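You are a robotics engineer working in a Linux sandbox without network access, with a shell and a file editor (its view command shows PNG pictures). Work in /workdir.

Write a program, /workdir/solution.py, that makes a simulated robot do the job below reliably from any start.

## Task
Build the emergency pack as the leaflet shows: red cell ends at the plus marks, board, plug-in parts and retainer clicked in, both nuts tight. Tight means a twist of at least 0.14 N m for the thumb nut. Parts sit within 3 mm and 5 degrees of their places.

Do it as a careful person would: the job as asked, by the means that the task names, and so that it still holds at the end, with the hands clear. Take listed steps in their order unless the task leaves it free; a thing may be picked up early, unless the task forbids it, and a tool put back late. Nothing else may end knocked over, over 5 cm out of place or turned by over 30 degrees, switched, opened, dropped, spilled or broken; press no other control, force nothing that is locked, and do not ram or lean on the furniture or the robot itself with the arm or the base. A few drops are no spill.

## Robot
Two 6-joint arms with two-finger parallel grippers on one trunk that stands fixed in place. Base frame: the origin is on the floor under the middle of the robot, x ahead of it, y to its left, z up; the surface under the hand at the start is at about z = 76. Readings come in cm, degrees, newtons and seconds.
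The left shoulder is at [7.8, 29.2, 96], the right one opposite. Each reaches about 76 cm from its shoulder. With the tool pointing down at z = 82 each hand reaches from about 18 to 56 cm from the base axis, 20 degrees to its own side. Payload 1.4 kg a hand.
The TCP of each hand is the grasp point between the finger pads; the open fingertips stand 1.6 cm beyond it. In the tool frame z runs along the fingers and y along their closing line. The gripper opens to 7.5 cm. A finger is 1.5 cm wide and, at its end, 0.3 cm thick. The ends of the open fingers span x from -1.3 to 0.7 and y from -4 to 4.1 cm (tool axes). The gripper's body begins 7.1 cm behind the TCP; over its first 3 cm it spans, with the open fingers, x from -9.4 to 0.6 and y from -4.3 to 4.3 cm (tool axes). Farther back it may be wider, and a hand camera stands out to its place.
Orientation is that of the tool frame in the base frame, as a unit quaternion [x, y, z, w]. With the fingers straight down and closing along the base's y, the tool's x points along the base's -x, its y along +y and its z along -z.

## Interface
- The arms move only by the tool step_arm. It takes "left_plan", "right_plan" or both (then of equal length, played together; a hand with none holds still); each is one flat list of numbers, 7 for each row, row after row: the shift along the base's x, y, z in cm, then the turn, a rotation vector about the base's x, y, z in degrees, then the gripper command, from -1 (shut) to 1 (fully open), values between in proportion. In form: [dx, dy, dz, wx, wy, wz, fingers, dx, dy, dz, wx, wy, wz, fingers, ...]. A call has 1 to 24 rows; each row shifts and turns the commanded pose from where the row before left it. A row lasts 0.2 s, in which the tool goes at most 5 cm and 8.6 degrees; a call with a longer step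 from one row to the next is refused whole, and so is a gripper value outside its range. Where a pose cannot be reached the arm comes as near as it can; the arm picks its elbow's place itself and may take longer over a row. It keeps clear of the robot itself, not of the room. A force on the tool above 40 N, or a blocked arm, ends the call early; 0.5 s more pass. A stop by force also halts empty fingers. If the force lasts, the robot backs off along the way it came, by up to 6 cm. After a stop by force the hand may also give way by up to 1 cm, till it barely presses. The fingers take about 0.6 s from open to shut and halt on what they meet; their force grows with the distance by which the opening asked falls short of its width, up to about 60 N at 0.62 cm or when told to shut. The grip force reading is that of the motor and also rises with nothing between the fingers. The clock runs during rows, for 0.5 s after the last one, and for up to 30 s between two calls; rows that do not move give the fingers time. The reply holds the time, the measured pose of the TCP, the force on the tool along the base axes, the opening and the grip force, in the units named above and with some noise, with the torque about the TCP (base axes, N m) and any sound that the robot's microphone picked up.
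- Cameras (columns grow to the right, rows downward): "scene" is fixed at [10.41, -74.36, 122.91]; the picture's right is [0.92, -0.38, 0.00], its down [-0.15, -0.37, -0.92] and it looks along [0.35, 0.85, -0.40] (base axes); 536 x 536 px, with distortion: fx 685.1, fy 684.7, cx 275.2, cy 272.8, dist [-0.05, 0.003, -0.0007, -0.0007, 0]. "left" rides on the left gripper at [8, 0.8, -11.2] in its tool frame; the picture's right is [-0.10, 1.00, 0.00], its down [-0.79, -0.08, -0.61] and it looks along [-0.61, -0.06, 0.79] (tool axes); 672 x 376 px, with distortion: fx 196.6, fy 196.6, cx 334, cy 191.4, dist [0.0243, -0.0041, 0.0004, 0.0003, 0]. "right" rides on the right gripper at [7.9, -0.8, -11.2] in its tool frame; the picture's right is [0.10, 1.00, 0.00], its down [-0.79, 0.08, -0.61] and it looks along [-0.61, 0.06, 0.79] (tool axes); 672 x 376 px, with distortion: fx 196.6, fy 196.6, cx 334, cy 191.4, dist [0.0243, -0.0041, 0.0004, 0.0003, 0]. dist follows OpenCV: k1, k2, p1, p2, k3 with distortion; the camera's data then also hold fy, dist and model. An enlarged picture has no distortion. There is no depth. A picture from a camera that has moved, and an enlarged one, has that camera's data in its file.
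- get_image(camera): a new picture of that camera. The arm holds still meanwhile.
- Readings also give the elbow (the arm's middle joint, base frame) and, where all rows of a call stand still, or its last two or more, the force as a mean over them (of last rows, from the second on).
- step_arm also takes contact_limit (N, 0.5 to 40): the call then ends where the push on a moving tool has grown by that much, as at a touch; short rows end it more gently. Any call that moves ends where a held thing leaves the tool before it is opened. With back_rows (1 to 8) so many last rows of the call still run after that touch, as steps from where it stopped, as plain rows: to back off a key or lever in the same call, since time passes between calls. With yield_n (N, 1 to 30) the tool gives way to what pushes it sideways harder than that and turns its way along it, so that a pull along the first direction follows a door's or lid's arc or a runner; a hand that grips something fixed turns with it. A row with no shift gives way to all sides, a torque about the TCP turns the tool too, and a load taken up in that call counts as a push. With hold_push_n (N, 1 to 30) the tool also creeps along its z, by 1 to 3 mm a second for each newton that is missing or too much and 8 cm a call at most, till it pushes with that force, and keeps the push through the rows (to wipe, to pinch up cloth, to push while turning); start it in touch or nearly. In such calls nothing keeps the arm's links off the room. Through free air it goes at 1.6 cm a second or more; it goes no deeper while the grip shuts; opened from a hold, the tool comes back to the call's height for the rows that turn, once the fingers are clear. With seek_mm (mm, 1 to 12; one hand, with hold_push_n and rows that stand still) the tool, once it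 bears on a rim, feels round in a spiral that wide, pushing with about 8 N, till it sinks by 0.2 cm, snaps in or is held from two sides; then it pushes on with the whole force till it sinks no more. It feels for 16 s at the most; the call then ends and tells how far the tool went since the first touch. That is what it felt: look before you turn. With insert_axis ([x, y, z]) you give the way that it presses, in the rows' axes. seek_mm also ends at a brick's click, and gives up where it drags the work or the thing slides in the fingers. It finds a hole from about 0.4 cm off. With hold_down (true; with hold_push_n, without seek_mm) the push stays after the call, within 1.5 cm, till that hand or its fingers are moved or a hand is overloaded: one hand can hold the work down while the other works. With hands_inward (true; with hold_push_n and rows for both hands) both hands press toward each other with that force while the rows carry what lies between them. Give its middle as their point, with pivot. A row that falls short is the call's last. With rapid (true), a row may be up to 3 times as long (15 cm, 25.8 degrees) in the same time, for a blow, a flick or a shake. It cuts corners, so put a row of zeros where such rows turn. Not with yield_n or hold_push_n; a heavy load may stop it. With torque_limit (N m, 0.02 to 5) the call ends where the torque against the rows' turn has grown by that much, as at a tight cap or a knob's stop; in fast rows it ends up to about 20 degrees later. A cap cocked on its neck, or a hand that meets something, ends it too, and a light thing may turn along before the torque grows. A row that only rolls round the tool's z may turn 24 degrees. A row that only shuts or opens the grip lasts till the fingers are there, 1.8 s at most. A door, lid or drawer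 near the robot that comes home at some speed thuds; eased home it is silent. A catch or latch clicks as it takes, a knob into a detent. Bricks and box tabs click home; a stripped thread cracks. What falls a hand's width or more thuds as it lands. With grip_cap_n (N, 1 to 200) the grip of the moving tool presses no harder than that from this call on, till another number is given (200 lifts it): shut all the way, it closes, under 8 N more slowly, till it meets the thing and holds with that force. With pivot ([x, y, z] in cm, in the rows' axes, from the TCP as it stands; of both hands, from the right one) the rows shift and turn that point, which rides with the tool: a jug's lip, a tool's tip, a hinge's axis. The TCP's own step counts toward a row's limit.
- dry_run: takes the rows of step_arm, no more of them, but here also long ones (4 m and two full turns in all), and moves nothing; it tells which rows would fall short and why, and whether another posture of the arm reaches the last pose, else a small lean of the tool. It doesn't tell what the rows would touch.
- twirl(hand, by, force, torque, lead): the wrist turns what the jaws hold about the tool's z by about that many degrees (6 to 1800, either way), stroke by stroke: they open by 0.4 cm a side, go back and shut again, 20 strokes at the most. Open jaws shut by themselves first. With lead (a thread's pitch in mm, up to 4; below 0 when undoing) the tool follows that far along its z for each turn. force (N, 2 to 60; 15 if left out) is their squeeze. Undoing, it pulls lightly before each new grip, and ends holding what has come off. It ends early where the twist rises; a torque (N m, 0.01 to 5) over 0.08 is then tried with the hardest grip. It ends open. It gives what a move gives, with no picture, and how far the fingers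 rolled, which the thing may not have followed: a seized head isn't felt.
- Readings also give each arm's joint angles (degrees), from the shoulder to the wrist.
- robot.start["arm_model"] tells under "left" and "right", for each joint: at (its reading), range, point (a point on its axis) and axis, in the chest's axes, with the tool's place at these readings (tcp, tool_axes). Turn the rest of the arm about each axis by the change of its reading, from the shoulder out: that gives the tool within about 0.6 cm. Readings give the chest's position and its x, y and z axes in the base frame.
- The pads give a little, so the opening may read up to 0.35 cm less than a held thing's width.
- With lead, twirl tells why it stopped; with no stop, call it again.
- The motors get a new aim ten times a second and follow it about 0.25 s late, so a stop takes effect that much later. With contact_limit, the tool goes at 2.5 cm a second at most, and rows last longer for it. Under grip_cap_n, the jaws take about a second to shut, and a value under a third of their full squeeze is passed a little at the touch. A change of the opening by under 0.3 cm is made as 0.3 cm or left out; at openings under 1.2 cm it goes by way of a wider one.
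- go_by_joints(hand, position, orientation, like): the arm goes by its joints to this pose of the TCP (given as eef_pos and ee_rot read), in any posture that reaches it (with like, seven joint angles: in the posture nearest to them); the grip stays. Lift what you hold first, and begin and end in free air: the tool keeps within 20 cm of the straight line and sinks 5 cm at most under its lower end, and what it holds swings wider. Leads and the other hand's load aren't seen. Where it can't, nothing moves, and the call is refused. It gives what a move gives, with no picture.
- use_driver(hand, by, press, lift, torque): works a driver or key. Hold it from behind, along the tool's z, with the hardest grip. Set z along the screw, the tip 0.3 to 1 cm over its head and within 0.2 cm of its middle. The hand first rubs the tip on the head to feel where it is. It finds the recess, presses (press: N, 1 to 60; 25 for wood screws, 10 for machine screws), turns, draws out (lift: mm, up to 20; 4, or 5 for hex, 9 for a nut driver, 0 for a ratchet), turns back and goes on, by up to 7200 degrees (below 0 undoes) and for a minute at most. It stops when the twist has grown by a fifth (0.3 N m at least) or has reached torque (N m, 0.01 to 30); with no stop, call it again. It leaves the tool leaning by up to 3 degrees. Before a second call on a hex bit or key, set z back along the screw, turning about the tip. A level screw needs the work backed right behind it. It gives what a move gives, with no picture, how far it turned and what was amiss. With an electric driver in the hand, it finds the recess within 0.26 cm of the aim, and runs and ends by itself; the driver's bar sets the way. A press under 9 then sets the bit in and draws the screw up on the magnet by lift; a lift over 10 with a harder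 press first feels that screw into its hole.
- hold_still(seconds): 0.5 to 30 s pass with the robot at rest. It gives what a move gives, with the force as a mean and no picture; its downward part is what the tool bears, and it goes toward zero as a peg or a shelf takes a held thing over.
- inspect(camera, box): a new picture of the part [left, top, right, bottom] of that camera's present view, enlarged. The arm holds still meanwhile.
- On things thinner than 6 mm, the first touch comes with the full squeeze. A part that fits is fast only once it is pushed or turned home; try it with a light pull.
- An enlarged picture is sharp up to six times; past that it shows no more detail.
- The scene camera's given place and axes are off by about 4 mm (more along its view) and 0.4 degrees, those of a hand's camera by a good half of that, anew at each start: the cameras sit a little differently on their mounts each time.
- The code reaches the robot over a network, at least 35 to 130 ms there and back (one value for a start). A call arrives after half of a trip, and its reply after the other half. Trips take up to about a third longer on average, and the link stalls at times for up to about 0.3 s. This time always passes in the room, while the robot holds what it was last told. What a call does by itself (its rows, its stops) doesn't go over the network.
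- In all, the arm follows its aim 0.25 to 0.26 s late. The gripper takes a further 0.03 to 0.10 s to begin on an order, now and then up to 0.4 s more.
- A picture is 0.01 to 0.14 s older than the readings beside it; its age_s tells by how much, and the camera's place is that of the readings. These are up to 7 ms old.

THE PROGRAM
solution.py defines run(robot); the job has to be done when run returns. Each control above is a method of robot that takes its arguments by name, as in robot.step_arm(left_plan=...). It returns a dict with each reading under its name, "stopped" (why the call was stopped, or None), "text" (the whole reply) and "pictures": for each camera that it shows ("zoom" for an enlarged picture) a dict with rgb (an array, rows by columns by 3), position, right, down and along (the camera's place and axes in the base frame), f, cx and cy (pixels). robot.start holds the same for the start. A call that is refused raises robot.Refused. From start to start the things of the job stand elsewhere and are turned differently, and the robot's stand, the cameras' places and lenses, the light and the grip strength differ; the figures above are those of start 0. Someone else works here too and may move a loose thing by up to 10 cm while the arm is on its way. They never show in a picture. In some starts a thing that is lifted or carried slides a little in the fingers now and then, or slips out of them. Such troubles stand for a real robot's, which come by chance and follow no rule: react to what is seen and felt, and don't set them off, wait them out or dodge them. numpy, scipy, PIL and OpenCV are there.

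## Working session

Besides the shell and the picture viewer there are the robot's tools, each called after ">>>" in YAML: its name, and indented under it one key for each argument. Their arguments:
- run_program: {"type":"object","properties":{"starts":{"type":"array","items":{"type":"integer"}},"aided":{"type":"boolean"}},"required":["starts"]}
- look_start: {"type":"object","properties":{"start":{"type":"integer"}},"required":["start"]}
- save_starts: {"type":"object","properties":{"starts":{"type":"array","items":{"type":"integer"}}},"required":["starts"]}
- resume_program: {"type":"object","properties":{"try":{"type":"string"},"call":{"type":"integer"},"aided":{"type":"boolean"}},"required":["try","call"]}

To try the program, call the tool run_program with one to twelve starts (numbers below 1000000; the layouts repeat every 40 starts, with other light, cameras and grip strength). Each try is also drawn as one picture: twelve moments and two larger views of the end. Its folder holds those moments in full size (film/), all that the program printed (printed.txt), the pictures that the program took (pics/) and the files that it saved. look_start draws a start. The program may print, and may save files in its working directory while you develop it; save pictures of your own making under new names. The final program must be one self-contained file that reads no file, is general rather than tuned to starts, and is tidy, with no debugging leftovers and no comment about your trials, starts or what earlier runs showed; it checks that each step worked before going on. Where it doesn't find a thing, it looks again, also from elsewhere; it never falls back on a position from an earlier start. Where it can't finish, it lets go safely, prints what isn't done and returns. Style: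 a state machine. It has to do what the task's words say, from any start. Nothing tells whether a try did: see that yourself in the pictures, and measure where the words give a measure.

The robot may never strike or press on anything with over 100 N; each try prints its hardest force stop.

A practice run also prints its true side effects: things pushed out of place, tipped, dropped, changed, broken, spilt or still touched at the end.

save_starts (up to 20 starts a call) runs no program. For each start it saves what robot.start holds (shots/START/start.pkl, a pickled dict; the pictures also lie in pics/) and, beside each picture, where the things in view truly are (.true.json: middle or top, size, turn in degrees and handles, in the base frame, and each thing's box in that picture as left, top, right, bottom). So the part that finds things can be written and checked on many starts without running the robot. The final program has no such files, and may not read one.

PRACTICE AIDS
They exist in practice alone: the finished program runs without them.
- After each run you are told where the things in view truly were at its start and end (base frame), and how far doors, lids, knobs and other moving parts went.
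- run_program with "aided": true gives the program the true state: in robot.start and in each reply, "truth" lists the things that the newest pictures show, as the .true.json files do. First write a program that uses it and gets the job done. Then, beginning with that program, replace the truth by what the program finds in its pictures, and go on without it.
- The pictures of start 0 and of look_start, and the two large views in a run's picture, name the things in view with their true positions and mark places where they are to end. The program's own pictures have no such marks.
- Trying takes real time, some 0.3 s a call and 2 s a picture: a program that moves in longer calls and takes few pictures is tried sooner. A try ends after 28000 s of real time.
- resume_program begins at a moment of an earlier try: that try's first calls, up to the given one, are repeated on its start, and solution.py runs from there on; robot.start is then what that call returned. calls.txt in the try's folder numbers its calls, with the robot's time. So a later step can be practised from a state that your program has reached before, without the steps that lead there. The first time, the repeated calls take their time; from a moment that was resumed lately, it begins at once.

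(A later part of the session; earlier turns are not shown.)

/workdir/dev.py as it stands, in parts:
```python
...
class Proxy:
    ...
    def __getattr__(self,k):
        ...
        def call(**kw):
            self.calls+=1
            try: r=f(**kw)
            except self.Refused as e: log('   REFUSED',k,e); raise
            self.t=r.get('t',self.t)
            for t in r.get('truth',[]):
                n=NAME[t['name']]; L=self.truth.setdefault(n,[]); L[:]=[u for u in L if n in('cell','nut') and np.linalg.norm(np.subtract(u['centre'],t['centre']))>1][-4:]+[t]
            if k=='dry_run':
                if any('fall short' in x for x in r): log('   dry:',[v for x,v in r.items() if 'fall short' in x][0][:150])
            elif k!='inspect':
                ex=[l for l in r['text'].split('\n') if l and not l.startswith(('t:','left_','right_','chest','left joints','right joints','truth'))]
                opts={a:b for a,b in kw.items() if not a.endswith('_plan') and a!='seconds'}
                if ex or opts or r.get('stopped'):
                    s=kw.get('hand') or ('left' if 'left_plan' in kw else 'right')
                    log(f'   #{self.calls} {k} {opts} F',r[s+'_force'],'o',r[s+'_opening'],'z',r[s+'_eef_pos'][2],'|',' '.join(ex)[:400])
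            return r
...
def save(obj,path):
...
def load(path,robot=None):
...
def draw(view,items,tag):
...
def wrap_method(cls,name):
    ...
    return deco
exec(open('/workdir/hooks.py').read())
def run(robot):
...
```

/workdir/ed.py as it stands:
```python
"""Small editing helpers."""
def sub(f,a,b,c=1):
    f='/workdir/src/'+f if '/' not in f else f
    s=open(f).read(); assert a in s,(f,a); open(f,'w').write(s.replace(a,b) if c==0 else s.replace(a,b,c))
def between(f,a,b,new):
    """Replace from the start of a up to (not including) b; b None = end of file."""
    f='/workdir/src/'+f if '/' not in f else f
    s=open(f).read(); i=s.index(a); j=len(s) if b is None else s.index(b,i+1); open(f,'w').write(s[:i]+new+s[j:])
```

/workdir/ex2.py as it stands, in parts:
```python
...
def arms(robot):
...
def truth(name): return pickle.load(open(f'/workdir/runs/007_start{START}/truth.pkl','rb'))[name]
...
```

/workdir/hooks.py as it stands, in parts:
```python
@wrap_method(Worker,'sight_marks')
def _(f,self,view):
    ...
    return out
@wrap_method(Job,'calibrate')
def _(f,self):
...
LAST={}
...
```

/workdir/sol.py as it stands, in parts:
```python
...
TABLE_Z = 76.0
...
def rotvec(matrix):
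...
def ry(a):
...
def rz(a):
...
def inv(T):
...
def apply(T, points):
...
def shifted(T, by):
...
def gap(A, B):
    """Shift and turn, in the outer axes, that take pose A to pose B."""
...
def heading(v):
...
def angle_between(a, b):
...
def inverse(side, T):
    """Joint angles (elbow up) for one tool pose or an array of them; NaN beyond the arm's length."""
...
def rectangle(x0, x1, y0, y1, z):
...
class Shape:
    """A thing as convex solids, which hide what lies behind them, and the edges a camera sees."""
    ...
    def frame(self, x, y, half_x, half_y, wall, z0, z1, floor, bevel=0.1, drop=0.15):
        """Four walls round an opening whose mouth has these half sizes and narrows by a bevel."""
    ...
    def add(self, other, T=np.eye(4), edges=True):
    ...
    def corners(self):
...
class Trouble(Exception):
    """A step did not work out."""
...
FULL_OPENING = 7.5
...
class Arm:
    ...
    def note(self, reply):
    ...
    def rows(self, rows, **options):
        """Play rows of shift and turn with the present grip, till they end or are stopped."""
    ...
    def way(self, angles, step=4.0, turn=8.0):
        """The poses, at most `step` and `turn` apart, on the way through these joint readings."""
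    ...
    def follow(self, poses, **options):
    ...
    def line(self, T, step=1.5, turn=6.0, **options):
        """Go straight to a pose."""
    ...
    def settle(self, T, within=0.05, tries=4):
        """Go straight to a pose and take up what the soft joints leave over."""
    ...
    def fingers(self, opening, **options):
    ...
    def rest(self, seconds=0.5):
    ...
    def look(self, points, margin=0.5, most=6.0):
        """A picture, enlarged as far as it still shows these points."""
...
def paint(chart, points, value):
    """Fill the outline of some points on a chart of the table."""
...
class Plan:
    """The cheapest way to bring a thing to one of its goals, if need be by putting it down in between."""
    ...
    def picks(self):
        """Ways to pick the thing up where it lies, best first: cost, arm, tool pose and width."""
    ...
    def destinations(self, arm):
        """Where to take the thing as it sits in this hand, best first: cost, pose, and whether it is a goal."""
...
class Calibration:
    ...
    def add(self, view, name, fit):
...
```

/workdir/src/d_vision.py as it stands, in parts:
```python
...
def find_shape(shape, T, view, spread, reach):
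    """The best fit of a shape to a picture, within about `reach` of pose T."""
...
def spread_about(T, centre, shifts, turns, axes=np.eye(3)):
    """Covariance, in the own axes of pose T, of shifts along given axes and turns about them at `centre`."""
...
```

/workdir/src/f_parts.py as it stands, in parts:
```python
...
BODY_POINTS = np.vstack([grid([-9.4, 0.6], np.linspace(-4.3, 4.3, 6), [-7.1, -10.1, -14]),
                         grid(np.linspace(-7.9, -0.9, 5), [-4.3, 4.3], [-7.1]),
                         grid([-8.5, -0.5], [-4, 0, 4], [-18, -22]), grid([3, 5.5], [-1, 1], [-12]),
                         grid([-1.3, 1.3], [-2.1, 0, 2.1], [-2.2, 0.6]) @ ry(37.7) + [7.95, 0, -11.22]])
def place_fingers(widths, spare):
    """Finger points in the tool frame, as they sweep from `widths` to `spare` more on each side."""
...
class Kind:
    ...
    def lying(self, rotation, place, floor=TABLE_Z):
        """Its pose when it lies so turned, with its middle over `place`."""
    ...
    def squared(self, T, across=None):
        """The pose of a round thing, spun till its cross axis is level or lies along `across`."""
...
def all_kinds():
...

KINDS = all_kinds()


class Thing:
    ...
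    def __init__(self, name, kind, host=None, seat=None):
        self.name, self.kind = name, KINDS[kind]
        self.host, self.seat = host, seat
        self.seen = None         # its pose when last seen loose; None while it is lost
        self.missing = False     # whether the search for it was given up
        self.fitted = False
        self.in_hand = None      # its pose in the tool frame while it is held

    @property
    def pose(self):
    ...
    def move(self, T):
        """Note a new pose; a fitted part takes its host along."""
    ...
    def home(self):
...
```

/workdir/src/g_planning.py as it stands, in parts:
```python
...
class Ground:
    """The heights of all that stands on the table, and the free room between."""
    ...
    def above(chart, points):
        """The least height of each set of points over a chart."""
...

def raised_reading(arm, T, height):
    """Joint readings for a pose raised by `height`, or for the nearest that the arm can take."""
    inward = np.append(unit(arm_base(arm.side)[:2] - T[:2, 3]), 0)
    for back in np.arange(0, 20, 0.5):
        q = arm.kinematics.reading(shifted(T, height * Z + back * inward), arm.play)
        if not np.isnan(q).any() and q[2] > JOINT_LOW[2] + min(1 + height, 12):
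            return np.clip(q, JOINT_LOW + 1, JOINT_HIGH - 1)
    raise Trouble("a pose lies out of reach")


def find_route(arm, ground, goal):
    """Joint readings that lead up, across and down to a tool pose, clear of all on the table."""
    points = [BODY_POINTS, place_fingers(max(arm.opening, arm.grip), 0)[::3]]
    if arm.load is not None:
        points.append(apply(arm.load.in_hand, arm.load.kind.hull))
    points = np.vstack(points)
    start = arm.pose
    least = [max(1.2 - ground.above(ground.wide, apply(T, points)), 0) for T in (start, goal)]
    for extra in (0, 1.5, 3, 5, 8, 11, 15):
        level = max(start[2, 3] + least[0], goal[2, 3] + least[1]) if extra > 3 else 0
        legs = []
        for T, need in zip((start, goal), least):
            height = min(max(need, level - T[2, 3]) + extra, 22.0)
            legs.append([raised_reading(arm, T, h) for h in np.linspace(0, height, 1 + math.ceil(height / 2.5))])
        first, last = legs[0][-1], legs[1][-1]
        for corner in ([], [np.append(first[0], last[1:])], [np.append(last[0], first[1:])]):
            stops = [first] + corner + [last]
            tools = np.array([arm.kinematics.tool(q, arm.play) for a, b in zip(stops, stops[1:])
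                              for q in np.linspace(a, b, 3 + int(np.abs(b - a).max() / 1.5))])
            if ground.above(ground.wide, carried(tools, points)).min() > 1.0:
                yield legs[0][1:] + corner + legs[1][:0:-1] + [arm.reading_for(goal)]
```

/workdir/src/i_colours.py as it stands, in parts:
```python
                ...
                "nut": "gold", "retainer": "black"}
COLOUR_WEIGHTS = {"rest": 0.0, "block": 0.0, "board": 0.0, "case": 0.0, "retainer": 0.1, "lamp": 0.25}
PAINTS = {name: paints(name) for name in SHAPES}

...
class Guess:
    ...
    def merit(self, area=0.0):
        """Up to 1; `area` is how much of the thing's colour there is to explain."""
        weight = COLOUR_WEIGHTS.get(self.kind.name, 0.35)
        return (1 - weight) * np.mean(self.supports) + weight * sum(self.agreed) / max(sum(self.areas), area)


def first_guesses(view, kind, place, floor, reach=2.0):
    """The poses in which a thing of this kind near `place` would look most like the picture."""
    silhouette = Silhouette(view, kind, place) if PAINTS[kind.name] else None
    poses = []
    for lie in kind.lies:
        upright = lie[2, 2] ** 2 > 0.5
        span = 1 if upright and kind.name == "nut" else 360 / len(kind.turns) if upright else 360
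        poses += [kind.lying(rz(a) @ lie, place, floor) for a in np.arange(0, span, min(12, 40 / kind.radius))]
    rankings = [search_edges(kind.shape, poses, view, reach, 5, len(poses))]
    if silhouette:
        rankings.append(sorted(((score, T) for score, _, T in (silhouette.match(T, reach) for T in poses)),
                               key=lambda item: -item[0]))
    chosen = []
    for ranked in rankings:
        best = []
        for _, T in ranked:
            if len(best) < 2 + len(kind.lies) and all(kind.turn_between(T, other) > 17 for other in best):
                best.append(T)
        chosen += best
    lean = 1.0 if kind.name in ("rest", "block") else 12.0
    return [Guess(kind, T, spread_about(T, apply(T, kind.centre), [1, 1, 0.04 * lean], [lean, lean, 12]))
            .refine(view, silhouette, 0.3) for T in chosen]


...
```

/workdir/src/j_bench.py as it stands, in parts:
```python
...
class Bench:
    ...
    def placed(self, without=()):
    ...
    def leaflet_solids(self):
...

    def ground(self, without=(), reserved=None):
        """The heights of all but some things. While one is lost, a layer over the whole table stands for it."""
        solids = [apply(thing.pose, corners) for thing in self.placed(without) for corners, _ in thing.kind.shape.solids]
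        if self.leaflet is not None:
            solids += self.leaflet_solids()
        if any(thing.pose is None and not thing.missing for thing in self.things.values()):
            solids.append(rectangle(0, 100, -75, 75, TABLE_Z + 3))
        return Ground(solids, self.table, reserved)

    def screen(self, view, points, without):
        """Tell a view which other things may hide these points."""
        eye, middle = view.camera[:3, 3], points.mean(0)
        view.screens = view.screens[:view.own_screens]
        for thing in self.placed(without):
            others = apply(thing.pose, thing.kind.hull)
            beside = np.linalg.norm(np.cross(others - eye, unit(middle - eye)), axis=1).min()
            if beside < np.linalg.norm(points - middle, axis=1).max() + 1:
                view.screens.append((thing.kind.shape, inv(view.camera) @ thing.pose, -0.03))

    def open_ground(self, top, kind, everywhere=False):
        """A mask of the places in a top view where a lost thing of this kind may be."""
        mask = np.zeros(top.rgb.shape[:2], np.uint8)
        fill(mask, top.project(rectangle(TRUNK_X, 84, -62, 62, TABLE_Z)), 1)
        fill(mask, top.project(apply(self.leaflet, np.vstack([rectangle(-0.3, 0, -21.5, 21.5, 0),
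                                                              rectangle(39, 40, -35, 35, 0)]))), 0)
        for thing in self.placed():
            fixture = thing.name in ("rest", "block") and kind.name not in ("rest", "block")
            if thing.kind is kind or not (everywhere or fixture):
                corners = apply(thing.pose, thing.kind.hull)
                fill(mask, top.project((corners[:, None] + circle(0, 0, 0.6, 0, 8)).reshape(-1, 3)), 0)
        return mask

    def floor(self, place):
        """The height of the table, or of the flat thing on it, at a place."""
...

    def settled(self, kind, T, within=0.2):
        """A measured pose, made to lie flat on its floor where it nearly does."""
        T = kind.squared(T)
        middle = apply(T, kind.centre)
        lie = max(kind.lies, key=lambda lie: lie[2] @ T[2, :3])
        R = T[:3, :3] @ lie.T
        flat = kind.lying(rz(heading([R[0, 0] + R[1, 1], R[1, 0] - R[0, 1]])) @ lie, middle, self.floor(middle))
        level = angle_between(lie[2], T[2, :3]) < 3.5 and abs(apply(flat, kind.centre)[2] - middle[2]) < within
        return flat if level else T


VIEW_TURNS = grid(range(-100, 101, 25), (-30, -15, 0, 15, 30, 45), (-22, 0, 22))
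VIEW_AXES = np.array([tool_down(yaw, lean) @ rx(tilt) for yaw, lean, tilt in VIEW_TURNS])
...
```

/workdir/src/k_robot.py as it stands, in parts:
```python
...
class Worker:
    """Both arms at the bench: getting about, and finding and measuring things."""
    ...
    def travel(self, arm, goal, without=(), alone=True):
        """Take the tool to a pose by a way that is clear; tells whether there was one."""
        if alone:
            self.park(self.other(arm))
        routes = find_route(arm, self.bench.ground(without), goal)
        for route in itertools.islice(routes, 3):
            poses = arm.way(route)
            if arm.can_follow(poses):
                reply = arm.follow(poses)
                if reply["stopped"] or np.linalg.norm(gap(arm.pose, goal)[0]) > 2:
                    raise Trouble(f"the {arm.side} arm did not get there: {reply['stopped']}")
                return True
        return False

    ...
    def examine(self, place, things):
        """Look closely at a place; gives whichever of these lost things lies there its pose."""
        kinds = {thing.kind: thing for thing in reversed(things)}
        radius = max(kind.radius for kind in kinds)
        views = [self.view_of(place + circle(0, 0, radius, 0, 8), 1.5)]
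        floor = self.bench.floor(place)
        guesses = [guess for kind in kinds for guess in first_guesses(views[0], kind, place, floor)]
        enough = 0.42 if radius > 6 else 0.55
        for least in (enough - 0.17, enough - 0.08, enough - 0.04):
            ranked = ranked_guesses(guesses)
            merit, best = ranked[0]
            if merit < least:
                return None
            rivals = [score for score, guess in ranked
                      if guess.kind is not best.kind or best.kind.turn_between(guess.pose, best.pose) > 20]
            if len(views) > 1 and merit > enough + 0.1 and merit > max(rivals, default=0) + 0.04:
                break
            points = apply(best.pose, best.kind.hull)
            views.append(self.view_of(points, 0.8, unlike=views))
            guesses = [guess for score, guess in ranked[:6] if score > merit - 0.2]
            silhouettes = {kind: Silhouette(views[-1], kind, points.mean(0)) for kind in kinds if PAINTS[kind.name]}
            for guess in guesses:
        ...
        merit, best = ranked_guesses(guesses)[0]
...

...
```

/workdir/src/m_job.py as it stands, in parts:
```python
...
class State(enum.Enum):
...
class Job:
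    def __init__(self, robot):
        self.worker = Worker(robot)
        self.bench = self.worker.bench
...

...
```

```bash
cd /workdir && python3 - <<'E'
from ed import *
between('i_colours.py','        weight = COLOUR_WEIGHTS','def first_guesses','''        agreement = sum(self.agreed) / max(sum(self.areas), area)
        return np.mean(self.supports) + 0.1 * (agreement - 0.5) * (self.kind.radius < 6)


''')
between('i_colours.py','COLOUR_WEIGHTS =','PAINTS = {','')
sub('k_robot.py','enough = 0.42 if radius > 6 else 0.55','enough = 0.42 if things[0].name in FIXTURES else 0.58')
sub('k_robot.py','for least in (enough - 0.17, enough - 0.08, enough - 0.04):','for least in (enough - 0.13, enough - 0.08, enough - 0.04):')
sub('f_parts.py','KINDS = all_kinds()\n','KINDS = all_kinds()\nFIXTURES = ("rest", "block")\n')
sub('j_bench.py','thing.name in ("rest", "block") and kind.name not in ("rest", "block")','thing.name in FIXTURES and kind.name not in FIXTURES')
sub('i_colours.py','kind.name in ("rest", "block")','kind.name in FIXTURES')
# bench
between('j_bench.py','    def ground(self','    def screen(','''    def ground(self, without=(), reserved=None, layer=0.0):
        """The heights of all but some things. A layer over the whole table stands for what may lie elsewhere."""
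        solids = [apply(thing.pose, corners) for thing in self.placed(without) for corners, _ in thing.kind.shape.solids]
        if self.leaflet is not None:
            solids += self.leaflet_solids()
        if any(thing.pose is None and not thing.missing for thing in self.things.values()):
            layer = max(layer, 3.0)
        if layer:
            solids.append(rectangle(0, 100, -75, 75, TABLE_Z + layer))
        return Ground(solids, self.table, reserved)

    def family(self, thing):
        """A thing and all that is fitted to it."""
        parts = [part for part in self.things.values() if part.host is thing and part.fitted]
        return [thing] + [member for part in parts for member in self.family(part)]

    def assembly(self, thing):
        """The shape of a thing with all that is fitted to it."""
        shape = Shape()
        for member in self.family(thing):
            shape.add(member.kind.shape, inv(thing.pose) @ member.pose)
        return shape

    def spread(self, thing, shift, turn):
        """How far a thing that has not been lifted may lie from where it was seen."""
        flat = self.flattened(thing.kind, thing.pose)[0] < 0.5 or thing.fitted
        tilt = 0.6 if flat else 5.0
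        spread = spread_about(thing.pose, thing.middle, [shift, shift, 0.12 if flat else 0.2], [tilt, tilt, turn])
        if thing.kind.name == "button":
            spread[5, 5] += 100
        return spread

''')
between('j_bench.py','    def settled(','VIEW_TURNS =','''    def flattened(self, kind, T):
        """How far a pose is tilted, and the same pose made to lie flat on its floor."""
        level, middle = kind.squared(T), apply(T, kind.centre)
        lie = max(kind.lies, key=lambda lie: lie[2] @ level[2, :3])
        R = level[:3, :3] @ lie.T
        flat = kind.lying(rz(heading([R[0, 0] + R[1, 1], R[1, 0] - R[0, 1]])) @ lie, middle, self.floor(middle))
        return angle_between(lie[2], level[2, :3]), flat @ inv(level) @ T

    def settled(self, kind, T):
        """A measured pose, made to lie flat on its floor where it nearly does."""
        tilt, flat = self.flattened(kind, T)
        sunk = apply(flat, kind.centre)[2] - apply(T, kind.centre)[2]
        return flat if tilt < min(3.5, 15 / kind.radius) and sunk > -0.3 else shifted(T, max(sunk, 0) * Z)


''')
between('g_planning.py','    points = [BODY_POINTS, place_fingers(max','    start = arm.pose','    points = arm.points()\n')
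sub('g_planning.py','def raised_reading(','''def hand_points(arm):
    """Points all over a hand and what it holds, in the tool frame."""
    points = [BODY_POINTS, place_fingers(max(arm.opening, arm.grip), 0)[::3]]
    if arm.load is not None:
        points.append(apply(arm.load.in_hand, arm.load.kind.hull))
    return np.vstack(points)


def raised_reading(''')
sub('g_planning.py','arm.points()','hand_points(arm)')
sub('k_robot.py','routes = find_route(arm, self.bench.ground(without), goal)','routes = find_route(arm, self.bench.ground(without, layer=4.2), goal)')
sub('f_parts.py','''        self.in_hand = None      # its pose in the tool frame while it is held
''','''        self.in_hand = None      # its pose in the tool frame while it is held
        self.gripped = None      # and that pose as it followed from the grip
''')
E
cat > src/l_handling.py <<'E'


# ---------------------------------------------------------------- handling

SPARE = 0.22
PINCH = np.array([0.085, 0.0, 1.35])


class Fitter(Worker):
    """Picks things up, puts them down and fits them."""

    def hover(self, arm, tool, least=3.0):
        """Go above a tool pose, clear of what stands round it; tells whether there was a way."""
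        ground = self.bench.ground()
        height = max(least, 0.6 - ground.above(ground.near, apply(tool, hand_points(arm))))
        return self.travel(arm, arm.kinematics.tool(raised_reading(arm, tool, height), arm.play))

    def touch(self, arm, T, step=0.15, limit=5.0):
        """Go straight to a pose, slowly; tells whether the hand met something on the way."""
        return bool(arm.line(T, step, contact_limit=limit)["stopped"])

    def rise(self, arm, height):
        q = raised_reading(arm, arm.pose, height)
        return arm.follow(arm.way([q], 1.0))

    def measure(self, arm, view, thing, shift, turn, least=0.5):
        """Correct the pose of a thing on the bench from a picture; tells whether it showed there."""
        self.bench.screen(view, apply(thing.pose, thing.kind.hull), self.bench.family(thing))
        if arm.load is not None:
            view.screens.append((arm.load.kind.shape, inv(arm.kinematics.mount) @ arm.load.in_hand, 0.06))
        fit = find_shape(self.bench.assembly(thing), thing.pose, view, self.bench.spread(thing, shift, turn), 2 * shift)
        if fit.support > least:
            thing.move(fit.pose)
        return fit.support > least

    def measure_load(self, arm, view, least=0.5):
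        """Find from a picture how the held thing sits in the hand; tells whether it showed."""
        thing, tool = arm.load, view.camera @ inv(arm.kinematics.mount)
        T = tool @ thing.gripped
        self.bench.screen(view, apply(T, thing.kind.hull), [])
        spread = spread_about(T, apply(tool, PINCH), [0.15, 0.04, 0.12], [1.0, 5.0, 1.5], tool[:3, :3])
        if thing.kind.name == "button":
            spread[5, 5] += 100
        fit = find_shape(thing.kind.shape, T, view, spread, 0.4)
        if fit.support > least:
            thing.in_hand = inv(tool) @ fit.pose
        return fit.support > least

    def load_points(self, arm):
        return apply(arm.pose @ arm.load.in_hand, arm.load.kind.hull)

    def pick(self, arm, thing, grasp, width):
        """Take a thing by a grasp; tells whether there was a way to it."""
        kind = thing.kind
        arm.grip = min(width + 2.0, FULL_OPENING)
        if not self.hover(arm, kind.squared(thing.pose) @ grasp):
            return False
        arm.rest()
        if not self.measure(arm, arm.look(apply(thing.pose, kind.hull), 1.0), thing, 0.3, 3.0):
            thing.seen = None
            raise Trouble(f"the {thing.name} is not where it was")
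        tool = kind.squared(thing.pose) @ grasp
        arm.grip = min(width + 2 * SPARE + 0.1, FULL_OPENING)
        ground = self.bench.ground()
        clear = 0.4 - ground.above(ground.near, apply(tool, place_fingers(width, SPARE)))
        arm.settle(shifted(tool, max(clear, 0.8) * Z))
        if self.touch(arm, tool):
            if arm.pose[2, 3] > tool[2, 3] + 0.3:
                raise Trouble(f"the fingers meet something beside the {thing.name}")
            arm.line(shifted(arm.pose, 0.08 * Z))
        arm.fingers(0.0)
        if not -0.4 < arm.opening - width < 0.2:
            raise Trouble(f"the fingers did not close on the {thing.name}")
        off = inv(arm.pose) @ kind.squared(thing.pose) @ grasp
        point = apply(off, PINCH) * [1, 0, 1]
        snapped = pose(point, ry(rotvec(off)[1])) @ pose(-PINCH)
        thing.in_hand = thing.gripped = snapped @ inv(off) @ inv(arm.pose) @ thing.pose
        arm.load = thing
        self.rise(arm, 3.0)
        arm.rest()
        if not self.measure_load(arm, arm.look(self.load_points(arm), 0.6)):
            raise Trouble(f"the {thing.name} does not show in the hand")
        return True

    def let_go(self, arm, spare=0.25):
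        thing = arm.load
        thing.seen, thing.in_hand, arm.load = arm.pose @ thing.in_hand, None, None
        arm.fingers(min(arm.opening + 0.2 + 2 * spare, FULL_OPENING))

    def set_down(self, arm, place):
        """Put the held thing on the table; tells whether there was a way."""
        thing = arm.load
        if not self.hover(arm, place @ inv(thing.in_hand), 2.0):
            return False
        arm.rest()
        if not self.measure_load(arm, arm.look(self.load_points(arm), 0.6)):
            raise Trouble(f"the {thing.name} does not show in the hand")
        tool = place @ inv(thing.in_hand)
        arm.settle(shifted(tool, 0.6 * Z), 0.1)
        self.touch(arm, shifted(tool, -0.6 * Z), 0.1)
        self.let_go(arm)
        thing.seen = self.bench.flattened(thing.kind, thing.seen)[1]
        self.rise(arm, 3.0)
        return True

    def line_up(self, arm, turn, height, shift=0.3):
        """Look at the held part and its host, and set the part just above its seat."""
        thing, host = arm.load, arm.load.host
        arm.rest()
        near = apply(thing.home, thing.kind.hull * [1, 1, 0])
        view = arm.look(np.vstack([self.load_points(arm), near]), 1.5)
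        if not self.measure_load(arm, view):
            raise Trouble(f"the {thing.name} does not show in the hand")
        if not self.measure(arm, view, host, shift, 3 * shift):
            raise Trouble(f"the {host.name} does not show where it was")
        arm.settle(shifted(thing.home @ turn, height * Z) @ inv(thing.in_hand), 0.04)
E
python3 build.py; cat >> hooks.py <<'E'
_fs=sol.find_shape
def _find(shape,T,view,spread,reach):
    fit=_fs(shape,T,view,spread,reach); LAST['fit']=(shape,T,fit); return fit
sol.find_shape=_find
def fitlog(tag,view,frame=np.eye(4)):
    shape,T,fit=LAST['fit']; n=draw(view,[(shape,fit.pose)],tag); c=shape.corners().mean(0); R=frame[:3,:3]
    log(f'    {n} {tag} s{fit.support:.2f} n{fit.count} sw{getattr(fit,"swell",0):.3f} moved',R.T@(apply(fit.pose,c)-apply(T,c)),(R.T@gap(T,fit.pose)[1]).round(1))
@wrap_method(Fitter,'measure')
def _(f,self,arm,view,thing,*a,**k):
    out=f(self,arm,view,thing,*a,**k); fitlog(thing.name,view); return out
@wrap_method(Fitter,'measure_load')
def _(f,self,arm,view,*a,**k):
    out=f(self,arm,view,*a,**k); fitlog('held_'+arm.load.name,view,arm.pose); return out
E
python3 - <<'E'
from ed import *
between('/workdir/hooks.py',"@wrap_method(Worker,'sight_marks')","@wrap_method(Job,'calibrate')",'')
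sub('m_job.py','Worker(robot)','Fitter(robot)')
E
cat > h_truth.py <<'E'
# locate by truth hints
def _locate(self):
    w=self.worker; b=self.bench; off=b.case.middle-r.truth['case'][0]['centre']
    for name in ['board','rest','cell 1','cell 2','cell 3','nut 1','nut 2','block','selector','button','mains','fuse','retainer','lamp']:
        th=b.things[name]; k=int(name[-1])-1 if name[-1].isdigit() else 0
        t=r.truth[name.split()[0]][k]; w.examine(np.array(t['centre'])+off,[th])
    return State.FINISH
Job.locate=_locate
E
echo "{'hook':'/workdir/h_truth.py','stop':['FINISH']}" > cfg.txt; python3 build.py
```

```text
2071 lines
2071 lines
```

>>> run_program:
  starts: [0]
  aided: true

```text
start 0: the program ran to its end; ended at 390 s after 269 calls; force stops 0; side effects: none; picture: runs/014_start0/film.png
truly, at the start (base frame, cm): pack case middle [39.2, 5.8, 78.5], turned -90.0 degrees; battery cell middle [28.8, -13.8, 77.0], turned -136.0 degrees; battery cell middle [32.8, -20.2, 77.3], turned 76.0 degrees; battery cell middle [47.4, -28.1, 76.7], turned -54.0 degrees; pack cover middle [23.3, 9.3, 77.3], turned 94.0 degrees; control board middle [51.4, -9.4, 77.0], turned 81.0 degrees; fuse carrier middle [46.2, 42.2, 77.1], turned -42.0 degrees; current selector middle [24.9, 32.3, 76.6], turned 60.0 degrees; test button middle [51.8, 4.7, 76.5], turned -12.0 degrees; lamp terminal middle [30.6, 19.8, 76.5], turned -35.0 degrees; mains terminal middle [29.5, 31.7, 76.5], turned -156.0 degrees; cell retainer middle [38.3, 32.8, 77.5], turned 163.0 degrees; thumb nut middle [31.4, -0.1, 76.6], turned -91.0 degrees; thumb nut middle [22.3, -11.1, 76.6], turned -122.0 degrees; cell rest middle [29.9, -22.1, 76.8], turned -81.0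 degrees; kitting block middle [43.8, 35.4, 76.6], turned -117.0 degrees
truly, at the end (base frame, cm): pack case middle [39.2, 5.8, 78.5], turned -90.0 degrees; battery cell middle [28.8, -13.8, 77.0], turned -136.0 degrees; battery cell middle [32.8, -20.2, 77.3], turned 76.0 degrees; battery cell middle [47.4, -28.1, 76.7], turned -54.0 degrees; pack cover middle [23.3, 9.3, 77.3], turned 94.0 degrees; control board middle [51.4, -9.4, 77.0], turned 81.0 degrees; fuse carrier middle [46.2, 42.2, 77.1], turned -42.0 degrees; current selector middle [24.9, 32.3, 76.6], turned 60.0 degrees; test button middle [51.8, 4.7, 76.5], turned -12.0 degrees; lamp terminal middle [30.6, 19.8, 76.5], turned -35.0 degrees; mains terminal middle [29.5, 31.7, 76.5], turned -156.0 degrees; cell retainer middle [38.3, 32.8, 77.5], turned 163.0 degrees; thumb nut middle [31.4, -0.1, 76.6], turned -91.0 degrees; thumb nut middle [22.3, -11.1, 76.6], turned -122.0 degrees; kitting block middle [43.8, 35.4, 76.6], turned -117.0 degrees; leaflet middle [69.0, 6.9, 89.3], turned -87.0 degrees
```

```bash
cd /workdir && grep -v 'view ' runs/014_start0/log.txt | grep -v examine | cut -c1-200; ls runs/014_start0/st
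```

```text
[0] t=0 cpu=1 SURVEY 
[62] t=53 cpu=9 CALIBRATE 
  misses [1. 1. 1. 1. 2. 2. 2. 2. 2. 2. 2. 2. 2. 2. 2. 2. 2. 2. 3. 3. 3. 3. 3. 4. 4. 4. 5. 5.]
   left [ 0.66  0.08  0.26 -2.86  1.35 -2.45  0.    0.07 -0.04  1.07  1.14 -0.    0.    0.03 -0.06  0.04 -0.02 -0.06  0.07 -0.14  0.25 -0.05 -0.19  0.09]
   right [-0.12 -0.63  0.87 -1.97 -0.01 -4.26  0.    0.07 -0.    0.62  1.64  0.    0.    0.01 -0.08  0.08  0.11  0.05  0.28  0.19  0.26 -0.14 -0.27  0.36]
   cover 93.8 err [1.2  0.01 0.  ] (true yaw 94.0 tilt 0)
   case -89.6 err [ 1.04 -0.01 -0.03] (true yaw -90.0 tilt 0)
   leaflet -87.0 err [1.39 0.36 0.  ] (true yaw -87.0 tilt 0)
[121] t=137 cpu=27 LOCATE 
  found board [52.53 -9.63 77.05] up [-0.  0.  1.] yaw x/y 81 171 err [ 1.13 -0.23  0.05] (true yaw 81.0 tilt 0)
  found rest [ 30.93 -22.22  76.85] up [-0. -0.  1.] yaw x/y 99 -171 err [ 1.03 -0.12  0.05] (true yaw -81.0 tilt 0)
  found cell 1 [ 30.05 -13.89  76.72] up [0.06 0.14 0.99] yaw x/y -137 -46 err [ 1.25 -0.09 -0.28] (true yaw -136.0 tilt 8)
  found cell 2 [ 33.91 -20.19  77.13] up [0.04 0.1  0.99] yaw x/y 76 166 err [ 1.11  0.01 -0.17] (true yaw 76.0 tilt 7)
  found cell 3 [ 48.39 -28.23  76.72] up [-0.14 -0.    0.99] yaw x/y -53 37 err [ 0.99 -0.13  0.02] (true yaw -54.0 tilt 0)
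  found nut 1 [32.65 -0.11 76.65] up [-0.  0.  1.] yaw x/y 7 97 err [ 1.25 -0.01  0.05] (true yaw -91.0 tilt 0)
  found nut 2 [ 23.19 -11.13  76.65] up [-0. -0.  1.] yaw x/y 0 90 err [ 0.89 -0.03  0.05] (true yaw -122.0 tilt 0)
  found block [44.97 35.42 76.6 ] up [0. 0. 1.] yaw x/y -117 -27 err [1.17 0.02 0.  ] (true yaw -117.0 tilt 0)
  found selector [26.03 32.29 76.6 ] up [ 1.  0. -0.] yaw x/y 61 151 err [ 1.13 -0.01  0.  ] (true yaw 60.0 tilt 90)
  found button [53.02  4.71 76.55] up [-1.    0.01 -0.  ] yaw x/y -102 -102 err [1.22 0.01 0.05] (true yaw -12.0 tilt 90)
  found mains [30.52 31.66 76.55] up [1. 0. 0.] yaw x/y -144 -66 err [ 1.02 -0.04  0.05] (true yaw -156.0 tilt 90)
  found fuse [47.35 42.19 77.1 ] up [-1.  0.  0.] yaw x/y 80 -132 err [ 1.15 -0.01  0.  ] (true yaw -42.0 tilt 90)
  found retainer [39.29 32.73 77.5 ] up [-0. -1.  0.] yaw x/y -17 65 err [ 0.99 -0.07  0.  ] (true yaw 163.0 tilt 90)
  found lamp [31.82 19.9  76.55] up [1. 0. 0.] yaw x/y 139 55 err [1.22 0.1  0.05] (true yaw -35.0 tilt 90)
[269] t=390 cpu=62 FINISH 
END calls 269 t=390 cpu=62 real=393
0000_SURVEY.pkl
0062_CALIBRATE.pkl
0121_LOCATE.pkl
0269_FINISH.pkl
```

```bash
cd /workdir && cat > exh.py <<'E'
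# experiment helpers (exec'd in hooks)
w=job.worker; b=job.bench; TH=b.things
if not b.table.any(): paint_=np.zeros(CHART_CELLS,np.uint8); paint(paint_,rectangle(19,75,-52,52,0),1); b.table=paint_>0
for t_ in TH.values(): t_.gripped=getattr(t_,'gripped',None)
def mark(name):
    log(f'[{r.calls}] t={r.t:.0f} {name}'); save((job,r.calls,r.t,r.truth),f'st/{r.calls:04d}_{name}.pkl')
def tilt(T): return round(angle_between(T[:3,2],-Z)),round(heading(T[:3,1]))
def plan_for(th,lean=20):
    t0=time.time(); goals=[th.home@t for t in th.kind.turns]
    P=Plan(th,w.arms,b.ground([th],apply(b.case.pose,b.case.kind.hull)),goals,lean); log('  plan',th.name,f'{time.time()-t0:.1f}s'); return P
def take(th,P):
    for cost,arm,tool,width in P.picks()[:6]:
        log('  pick',arm.side,f'cost {cost:.1f} width {width:.2f} lean/y',tilt(tool),'q',inverse(arm.side,tool).round())
        if w.pick(arm,th,inv(th.kind.squared(th.pose))@tool,width): log('  opening',arm.opening); return arm
    raise Trouble('no pick')
def rel(arm,turn=np.eye(4)):
    th=arm.load; off=inv(th.home@turn)@arm.pose@th.in_hand; return off[:3,3]
def probe(arm,turn,step=0.1,most=32,n=40):
    th=arm.load; f0=None; out=[]
    for k in range(n):
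        rep=arm.rows([np.array([0,0,-step,0,0,0])]); F=arm.force
        f0=F if f0 is None else f0
        p=rel(arm,turn); out.append(f'{p[2]:.2f}:{(F-f0)[2]:.0f}')
        if abs((F-f0)[2])>most or rep['stopped']: break
    log('  probe',' '.join(out),'| xy',p[:2],'F',F-f0)
def relax(arm):
    arm.rows([np.array([0,0,-0.05,0,0,0])]*6,contact_limit=0.5)
def truth_rel(th):
    c=r.truth['case'][0]; C=pose([c['centre'][0],c['centre'][1],76],rz(c['yaw'])); want=apply(inv(b.case.pose)@th.home,th.kind.centre)
    L=[(apply(inv(C),t['centre']),t) for t in r.truth[th.kind.name]]; p,t=min(L,key=lambda x:np.linalg.norm(x[0]-want))
    log('  truth in case',th.name,p,'want',want,'yaw',t['yaw']-c['yaw'],'tilt',t['tilt'],'case',c['centre'],c['yaw'])
def snap(arm,pts,margin=1.5,tag='snap'):
    v=arm.look(pts,margin); draw(v,[],tag); r.get_image(camera=arm.side); return v
def carry(arm,P):
    th=arm.load
    for cost,place,final in P.destinations(arm)[:6]:
        tool=place@inv(th.in_hand); log('  dest',final,f'{cost:.1f}',place[:3,3],'lean/y',tilt(tool),'q',inverse(arm.side,tool).round())
        if final:
            if w.hover(arm,tool,3.0): return inv(th.home)@place
        elif w.set_down(arm,place): return None
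    raise Trouble('no dest')
E
cat > h_e1.py <<'E'
exec(open('/workdir/exh.py').read())
try:
    th=TH['board']; P=plan_for(th); arm=take(th,P); mark('HELD')
    turn=carry(arm,P); w.line_up(arm,turn,1.3); w.line_up(arm,turn,1.1,0.1); log('  rel',rel(arm,turn)); mark('LINED')
    probe(arm,turn); relax(arm); w.let_go(arm); w.rise(arm,3); th.fitted=True
    snap(arm,apply(th.pose,th.kind.hull)); truth_rel(th); mark('DONE')
except Exception: log(traceback.format_exc())
job.state=None
E
echo "{'hook':'/workdir/h_e1.py','resume':'/workdir/runs/014_start0/st/0269_FINISH.pkl'}" > cfg.txt
```

```text
(no output)
```

>>> resume_program:
  try: "014_start0"
  call: 269
  aided: true

```text
start 0: the program ran to its end; ended at 400 s after 8 calls; force stops 0; side effects: none; picture: runs/015_start0/film.png
truly, at the start (base frame, cm): pack case middle [39.2, 5.8, 78.5], turned -90.0 degrees; battery cell middle [28.8, -13.8, 77.0], turned -136.0 degrees; battery cell middle [32.8, -20.2, 77.3], turned 76.0 degrees; battery cell middle [47.4, -28.1, 76.7], turned -54.0 degrees; pack cover middle [23.3, 9.3, 77.3], turned 94.0 degrees; control board middle [51.4, -9.4, 77.0], turned 81.0 degrees; fuse carrier middle [46.2, 42.2, 77.1], turned -42.0 degrees; current selector middle [24.9, 32.3, 76.6], turned 60.0 degrees; test button middle [51.8, 4.7, 76.5], turned -12.0 degrees; lamp terminal middle [30.6, 19.8, 76.5], turned -35.0 degrees; mains terminal middle [29.5, 31.7, 76.5], turned -156.0 degrees; cell retainer middle [38.3, 32.8, 77.5], turned 163.0 degrees; thumb nut middle [31.4, -0.1, 76.6], turned -91.0 degrees; thumb nut middle [22.3, -11.1, 76.6], turned -122.0 degrees; cell rest middle [29.9, -22.1, 76.8], turned -81.0 degrees; kitting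 block middle [43.8, 35.4, 76.6], turned -117.0 degrees
truly, at the end (base frame, cm): pack case middle [39.2, 5.8, 78.5], turned -90.0 degrees; battery cell middle [28.8, -13.8, 77.0], turned -136.0 degrees; battery cell middle [32.8, -20.2, 77.3], turned 76.0 degrees; battery cell middle [47.4, -28.1, 76.7], turned -54.0 degrees; pack cover middle [23.3, 9.3, 77.3], turned 94.0 degrees; control board middle [51.4, -9.4, 77.0], turned 81.0 degrees; fuse carrier middle [46.2, 42.2, 77.1], turned -42.0 degrees; current selector middle [24.9, 32.3, 76.6], turned 60.0 degrees; test button middle [51.8, 4.7, 76.5], turned -12.0 degrees; lamp terminal middle [30.6, 19.8, 76.5], turned -35.0 degrees; mains terminal middle [29.5, 31.7, 76.5], turned -156.0 degrees; cell retainer middle [38.3, 32.8, 77.5], turned 163.0 degrees; thumb nut middle [31.4, -0.1, 76.6], turned -91.0 degrees; thumb nut middle [22.3, -11.1, 76.6], turned -122.0 degrees; leaflet middle [69.0, 6.9, 89.3], turned -87.0 degrees; cell rest middle [29.9, -22.1, 76.8], turned -81.0 degrees
```

```bash
cd /workdir && cut -c1-260 runs/015_start0/log.txt; cat runs/015_start0/calls.txt | tail -9
```

```text
resumed /workdir/runs/014_start0/st/0269_FINISH.pkl State.FINISH
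  plan board 0.8s
  pick right cost 3.4 width 2.20 lean/y (5, 171) q [ 26.  69.  42.  67.  86. -56.]
    1 board s0.78 n644 sw-0.006 moved [-0.06  0.29 -0.08] [-0.1  0.   0.2]
   #277 step_arm {'contact_limit': 5.0} F [1.0, 0.5, -0.2] o 2.73 z 79.3 | stopped in row 7 (right hand): the force on the tool changed by as much as was asked; the commanded pose now lies on the row's line, as far along as the tool got
Traceback (most recent call last):
  File "<string>", line 3, in <module>
  File "<string>", line 14, in take
  File "/workdir/sol.py", line 1961, in pick
    raise Trouble(f"the fingers meet something beside the {thing.name}")
sol.Trouble: the fingers meet something beside the board

END calls 277 t=400 cpu=3 real=9
269 389.8 s inspect
270 391.0 s dry_run
271 393.6 s step_arm
272 394.7 s hold_still
273 394.9 s inspect
274 396.1 s step_arm
275 396.9 s step_arm
276 397.8 s step_arm
277 399.7 s step_arm
```

```bash
cd /workdir && cat > h_e2.py <<'E'
exec(open('/workdir/exh.py').read())
try:
    arm=w.arms[1]; arm.note(r.start); arm.grip=2.74; th=TH['board']
    log(arm.pose, arm.force)
    v=snap(arm,apply(arm.pose,PINCH),3)
    for name,d,n in (('up',0.15,10),('down',-0.15,14),('up',0.15,10)):
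        out=[]
        for k in range(n):
            z0=arm.pose[2,3]; arm.rows([np.array([0,0,d,0,0,0])]); out.append(f'{arm.pose[2,3]-1.6-76:.2f}:{arm.force.round().astype(int)}')
        log(name,' '.join(out))
except Exception: log(traceback.format_exc())
job.state=None
E
echo "{'hook':'/workdir/h_e2.py','resume':'/workdir/runs/014_start0/st/0269_FINISH.pkl'}" > cfg.txt
```

```text
(no output)
```

>>> resume_program:
  try: "015_start0"
  call: 277

```text
start 0: the program ran to its end; ended at 400 s after 2 calls; force stops 0; side effects: none; picture: runs/016_start0/film.png
truly, at the start (base frame, cm): pack case middle [39.2, 5.8, 78.5], turned -90.0 degrees; battery cell middle [28.8, -13.8, 77.0], turned -136.0 degrees; battery cell middle [32.8, -20.2, 77.3], turned 76.0 degrees; battery cell middle [47.4, -28.1, 76.7], turned -54.0 degrees; pack cover middle [23.3, 9.3, 77.3], turned 94.0 degrees; control board middle [51.4, -9.4, 77.0], turned 81.0 degrees; fuse carrier middle [46.2, 42.2, 77.1], turned -42.0 degrees; current selector middle [24.9, 32.3, 76.6], turned 60.0 degrees; test button middle [51.8, 4.7, 76.5], turned -12.0 degrees; lamp terminal middle [30.6, 19.8, 76.5], turned -35.0 degrees; mains terminal middle [29.5, 31.7, 76.5], turned -156.0 degrees; cell retainer middle [38.3, 32.8, 77.5], turned 163.0 degrees; thumb nut middle [31.4, -0.1, 76.6], turned -91.0 degrees; thumb nut middle [22.3, -11.1, 76.6], turned -122.0 degrees; cell rest middle [29.9, -22.1, 76.8], turned -81.0 degrees; kitting block middle [43.8, 35.4, 76.6], turned -117.0 degrees
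truly, at the end (base frame, cm): pack case middle [39.2, 5.8, 78.5], turned -90.0 degrees; battery cell middle [28.8, -13.8, 77.0], turned -136.0 degrees; battery cell middle [32.8, -20.2, 77.3], turned 76.0 degrees; battery cell middle [47.4, -28.1, 76.7], turned -54.0 degrees; pack cover middle [23.3, 9.3, 77.3], turned 94.0 degrees; control board middle [51.4, -9.4, 77.0], turned 81.0 degrees; fuse carrier middle [46.2, 42.2, 77.1], turned -42.0 degrees; current selector middle [24.9, 32.3, 76.6], turned 60.0 degrees; test button middle [51.8, 4.7, 76.5], turned -12.0 degrees; lamp terminal middle [30.6, 19.8, 76.5], turned -35.0 degrees; mains terminal middle [29.5, 31.7, 76.5], turned -156.0 degrees; cell retainer middle [38.3, 32.8, 77.5], turned 163.0 degrees; thumb nut middle [31.4, -0.1, 76.6], turned -91.0 degrees; thumb nut middle [22.3, -11.1, 76.6], turned -122.0 degrees; leaflet middle [69.0, 6.9, 89.3], turned -87.0 degrees; cell rest middle [29.9, -22.1, 76.8], turned -81.0 degrees
```

```bash
cd /workdir && cut -c1-400 runs/016_start0/log.txt; python3 mont.py tmp/a.png 2 1 runs/015_start0/dbg/001*.jpg runs/016_start0/dbg/001*.jpg
```

```text
resumed /workdir/runs/014_start0/st/0269_FINISH.pkl State.FINISH
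[[ -0.15  -0.99   0.    52.33]
 [ -0.99   0.15   0.08 -10.04]
 [ -0.08   0.01  -1.    79.26]
 [  0.     0.     0.     1.  ]] [ 1.   0.2 -0.2]
Traceback (most recent call last):
  File "<string>", line 5, in <module>
  File "<string>", line 33, in snap
  File "/workdir/dev.py", line 31, in call
    log(f'   #{self.calls} {k} {opts} F',r[s+'_force'],'o',r[s+'_opening'],'z',r[s+'_eef_pos'][2],'|',' '.join(ex)[:400])
                                         ~^^^^^^^^^^^^
KeyError: 'right_force'

END calls 271 t=390 cpu=1 real=3
```

View /workdir/tmp/a.png

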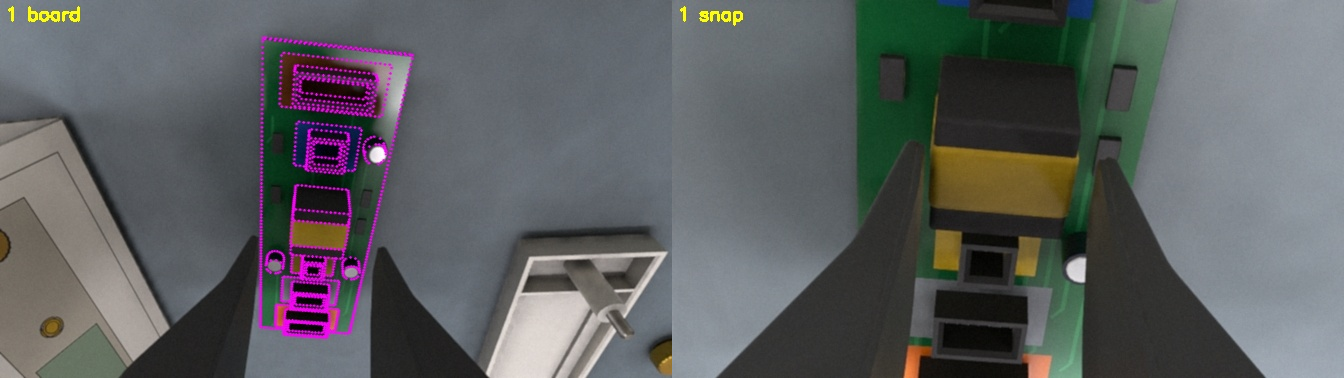

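```bash
cd /workdir && sed -i "s/elif k!='inspect':/elif k not in('inspect','get_image'):/" dev.py
```

```text
(no output)
```

>>> resume_program:
  try: "015_start0"
  call: 277

```text
start 0: the program ran to its end; ended at 428 s after 36 calls; force stops 0; side effects: none; picture: runs/017_start0/film.png
truly, at the start (base frame, cm): pack case middle [39.2, 5.8, 78.5], turned -90.0 degrees; battery cell middle [28.8, -13.8, 77.0], turned -136.0 degrees; battery cell middle [32.8, -20.2, 77.3], turned 76.0 degrees; battery cell middle [47.4, -28.1, 76.7], turned -54.0 degrees; pack cover middle [23.3, 9.3, 77.3], turned 94.0 degrees; control board middle [51.4, -9.4, 77.0], turned 81.0 degrees; fuse carrier middle [46.2, 42.2, 77.1], turned -42.0 degrees; current selector middle [24.9, 32.3, 76.6], turned 60.0 degrees; test button middle [51.8, 4.7, 76.5], turned -12.0 degrees; lamp terminal middle [30.6, 19.8, 76.5], turned -35.0 degrees; mains terminal middle [29.5, 31.7, 76.5], turned -156.0 degrees; cell retainer middle [38.3, 32.8, 77.5], turned 163.0 degrees; thumb nut middle [31.4, -0.1, 76.6], turned -91.0 degrees; thumb nut middle [22.3, -11.1, 76.6], turned -122.0 degrees; cell rest middle [29.9, -22.1, 76.8], turned -81.0 degrees; kitting block middle [43.8, 35.4, 76.6], turned -117.0 degrees
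truly, at the end (base frame, cm): pack case middle [39.2, 5.8, 78.5], turned -90.0 degrees; battery cell middle [28.8, -13.8, 77.0], turned -136.0 degrees; battery cell middle [32.8, -20.2, 77.3], turned 76.0 degrees; battery cell middle [47.4, -28.1, 76.7], turned -54.0 degrees; pack cover middle [23.3, 9.3, 77.3], turned 94.0 degrees; control board middle [51.4, -9.4, 77.0], turned 81.0 degrees; fuse carrier middle [46.2, 42.2, 77.1], turned -42.0 degrees; current selector middle [24.9, 32.3, 76.6], turned 60.0 degrees; test button middle [51.8, 4.7, 76.5], turned -12.0 degrees; lamp terminal middle [30.6, 19.8, 76.5], turned -35.0 degrees; mains terminal middle [29.5, 31.7, 76.5], turned -156.0 degrees; cell retainer middle [38.3, 32.8, 77.5], turned 163.0 degrees; thumb nut middle [31.4, -0.1, 76.6], turned -91.0 degrees; thumb nut middle [22.3, -11.1, 76.6], turned -122.0 degrees; leaflet middle [69.0, 6.9, 89.3], turned -87.0 degrees; cell rest middle [29.9, -22.1, 76.8], turned -81.0 degrees
```

```bash
cd /workdir && cut -c1-400 runs/017_start0/log.txt
```

```text
resumed /workdir/runs/014_start0/st/0269_FINISH.pkl State.FINISH
[[ -0.15  -0.99   0.    52.33]
 [ -0.99   0.15   0.08 -10.04]
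 [ -0.08   0.01  -1.    79.26]
 [  0.     0.     0.     1.  ]] [ 1.   0.2 -0.2]
up 1.76:[3 2 0] 1.97:[ 0  0 -1] 2.12:[-2  0  0] 2.17:[-1  0 -1] 2.34:[ 0  1 -1] 2.47:[ 0  1 -1] 2.69:[-2  0 -2] 2.81:[ 0  1 -1] 2.96:[ 0  0 -1] 3.11:[ 0  1 -1]
down 3.17:[-2  0  0] 3.10:[1 1 0] 2.91:[-4 -2  0] 2.74:[-6 -3  0] 2.58:[1 1 0] 2.51:[-1  0  1] 2.37:[0 1 1] 2.20:[0 0 1] 2.01:[ 1  1 -1] 1.76:[1 1 0] 1.68:[1 0 0] 1.50:[1 1 0] 1.31:[1 0 0] 1.22:[-1 -1  1]
up 1.26:[-1  0 -1] 1.58:[3 2 0] 1.54:[0 0 0] 1.60:[ 0  0 -1] 1.72:[-1  0 -1] 1.98:[ 4  2 -1] 2.12:[-1 -1 -1] 2.28:[ 1  0 -1] 2.46:[-3 -2  0] 2.58:[0 0 0]
END calls 305 t=428 cpu=1 real=21
```

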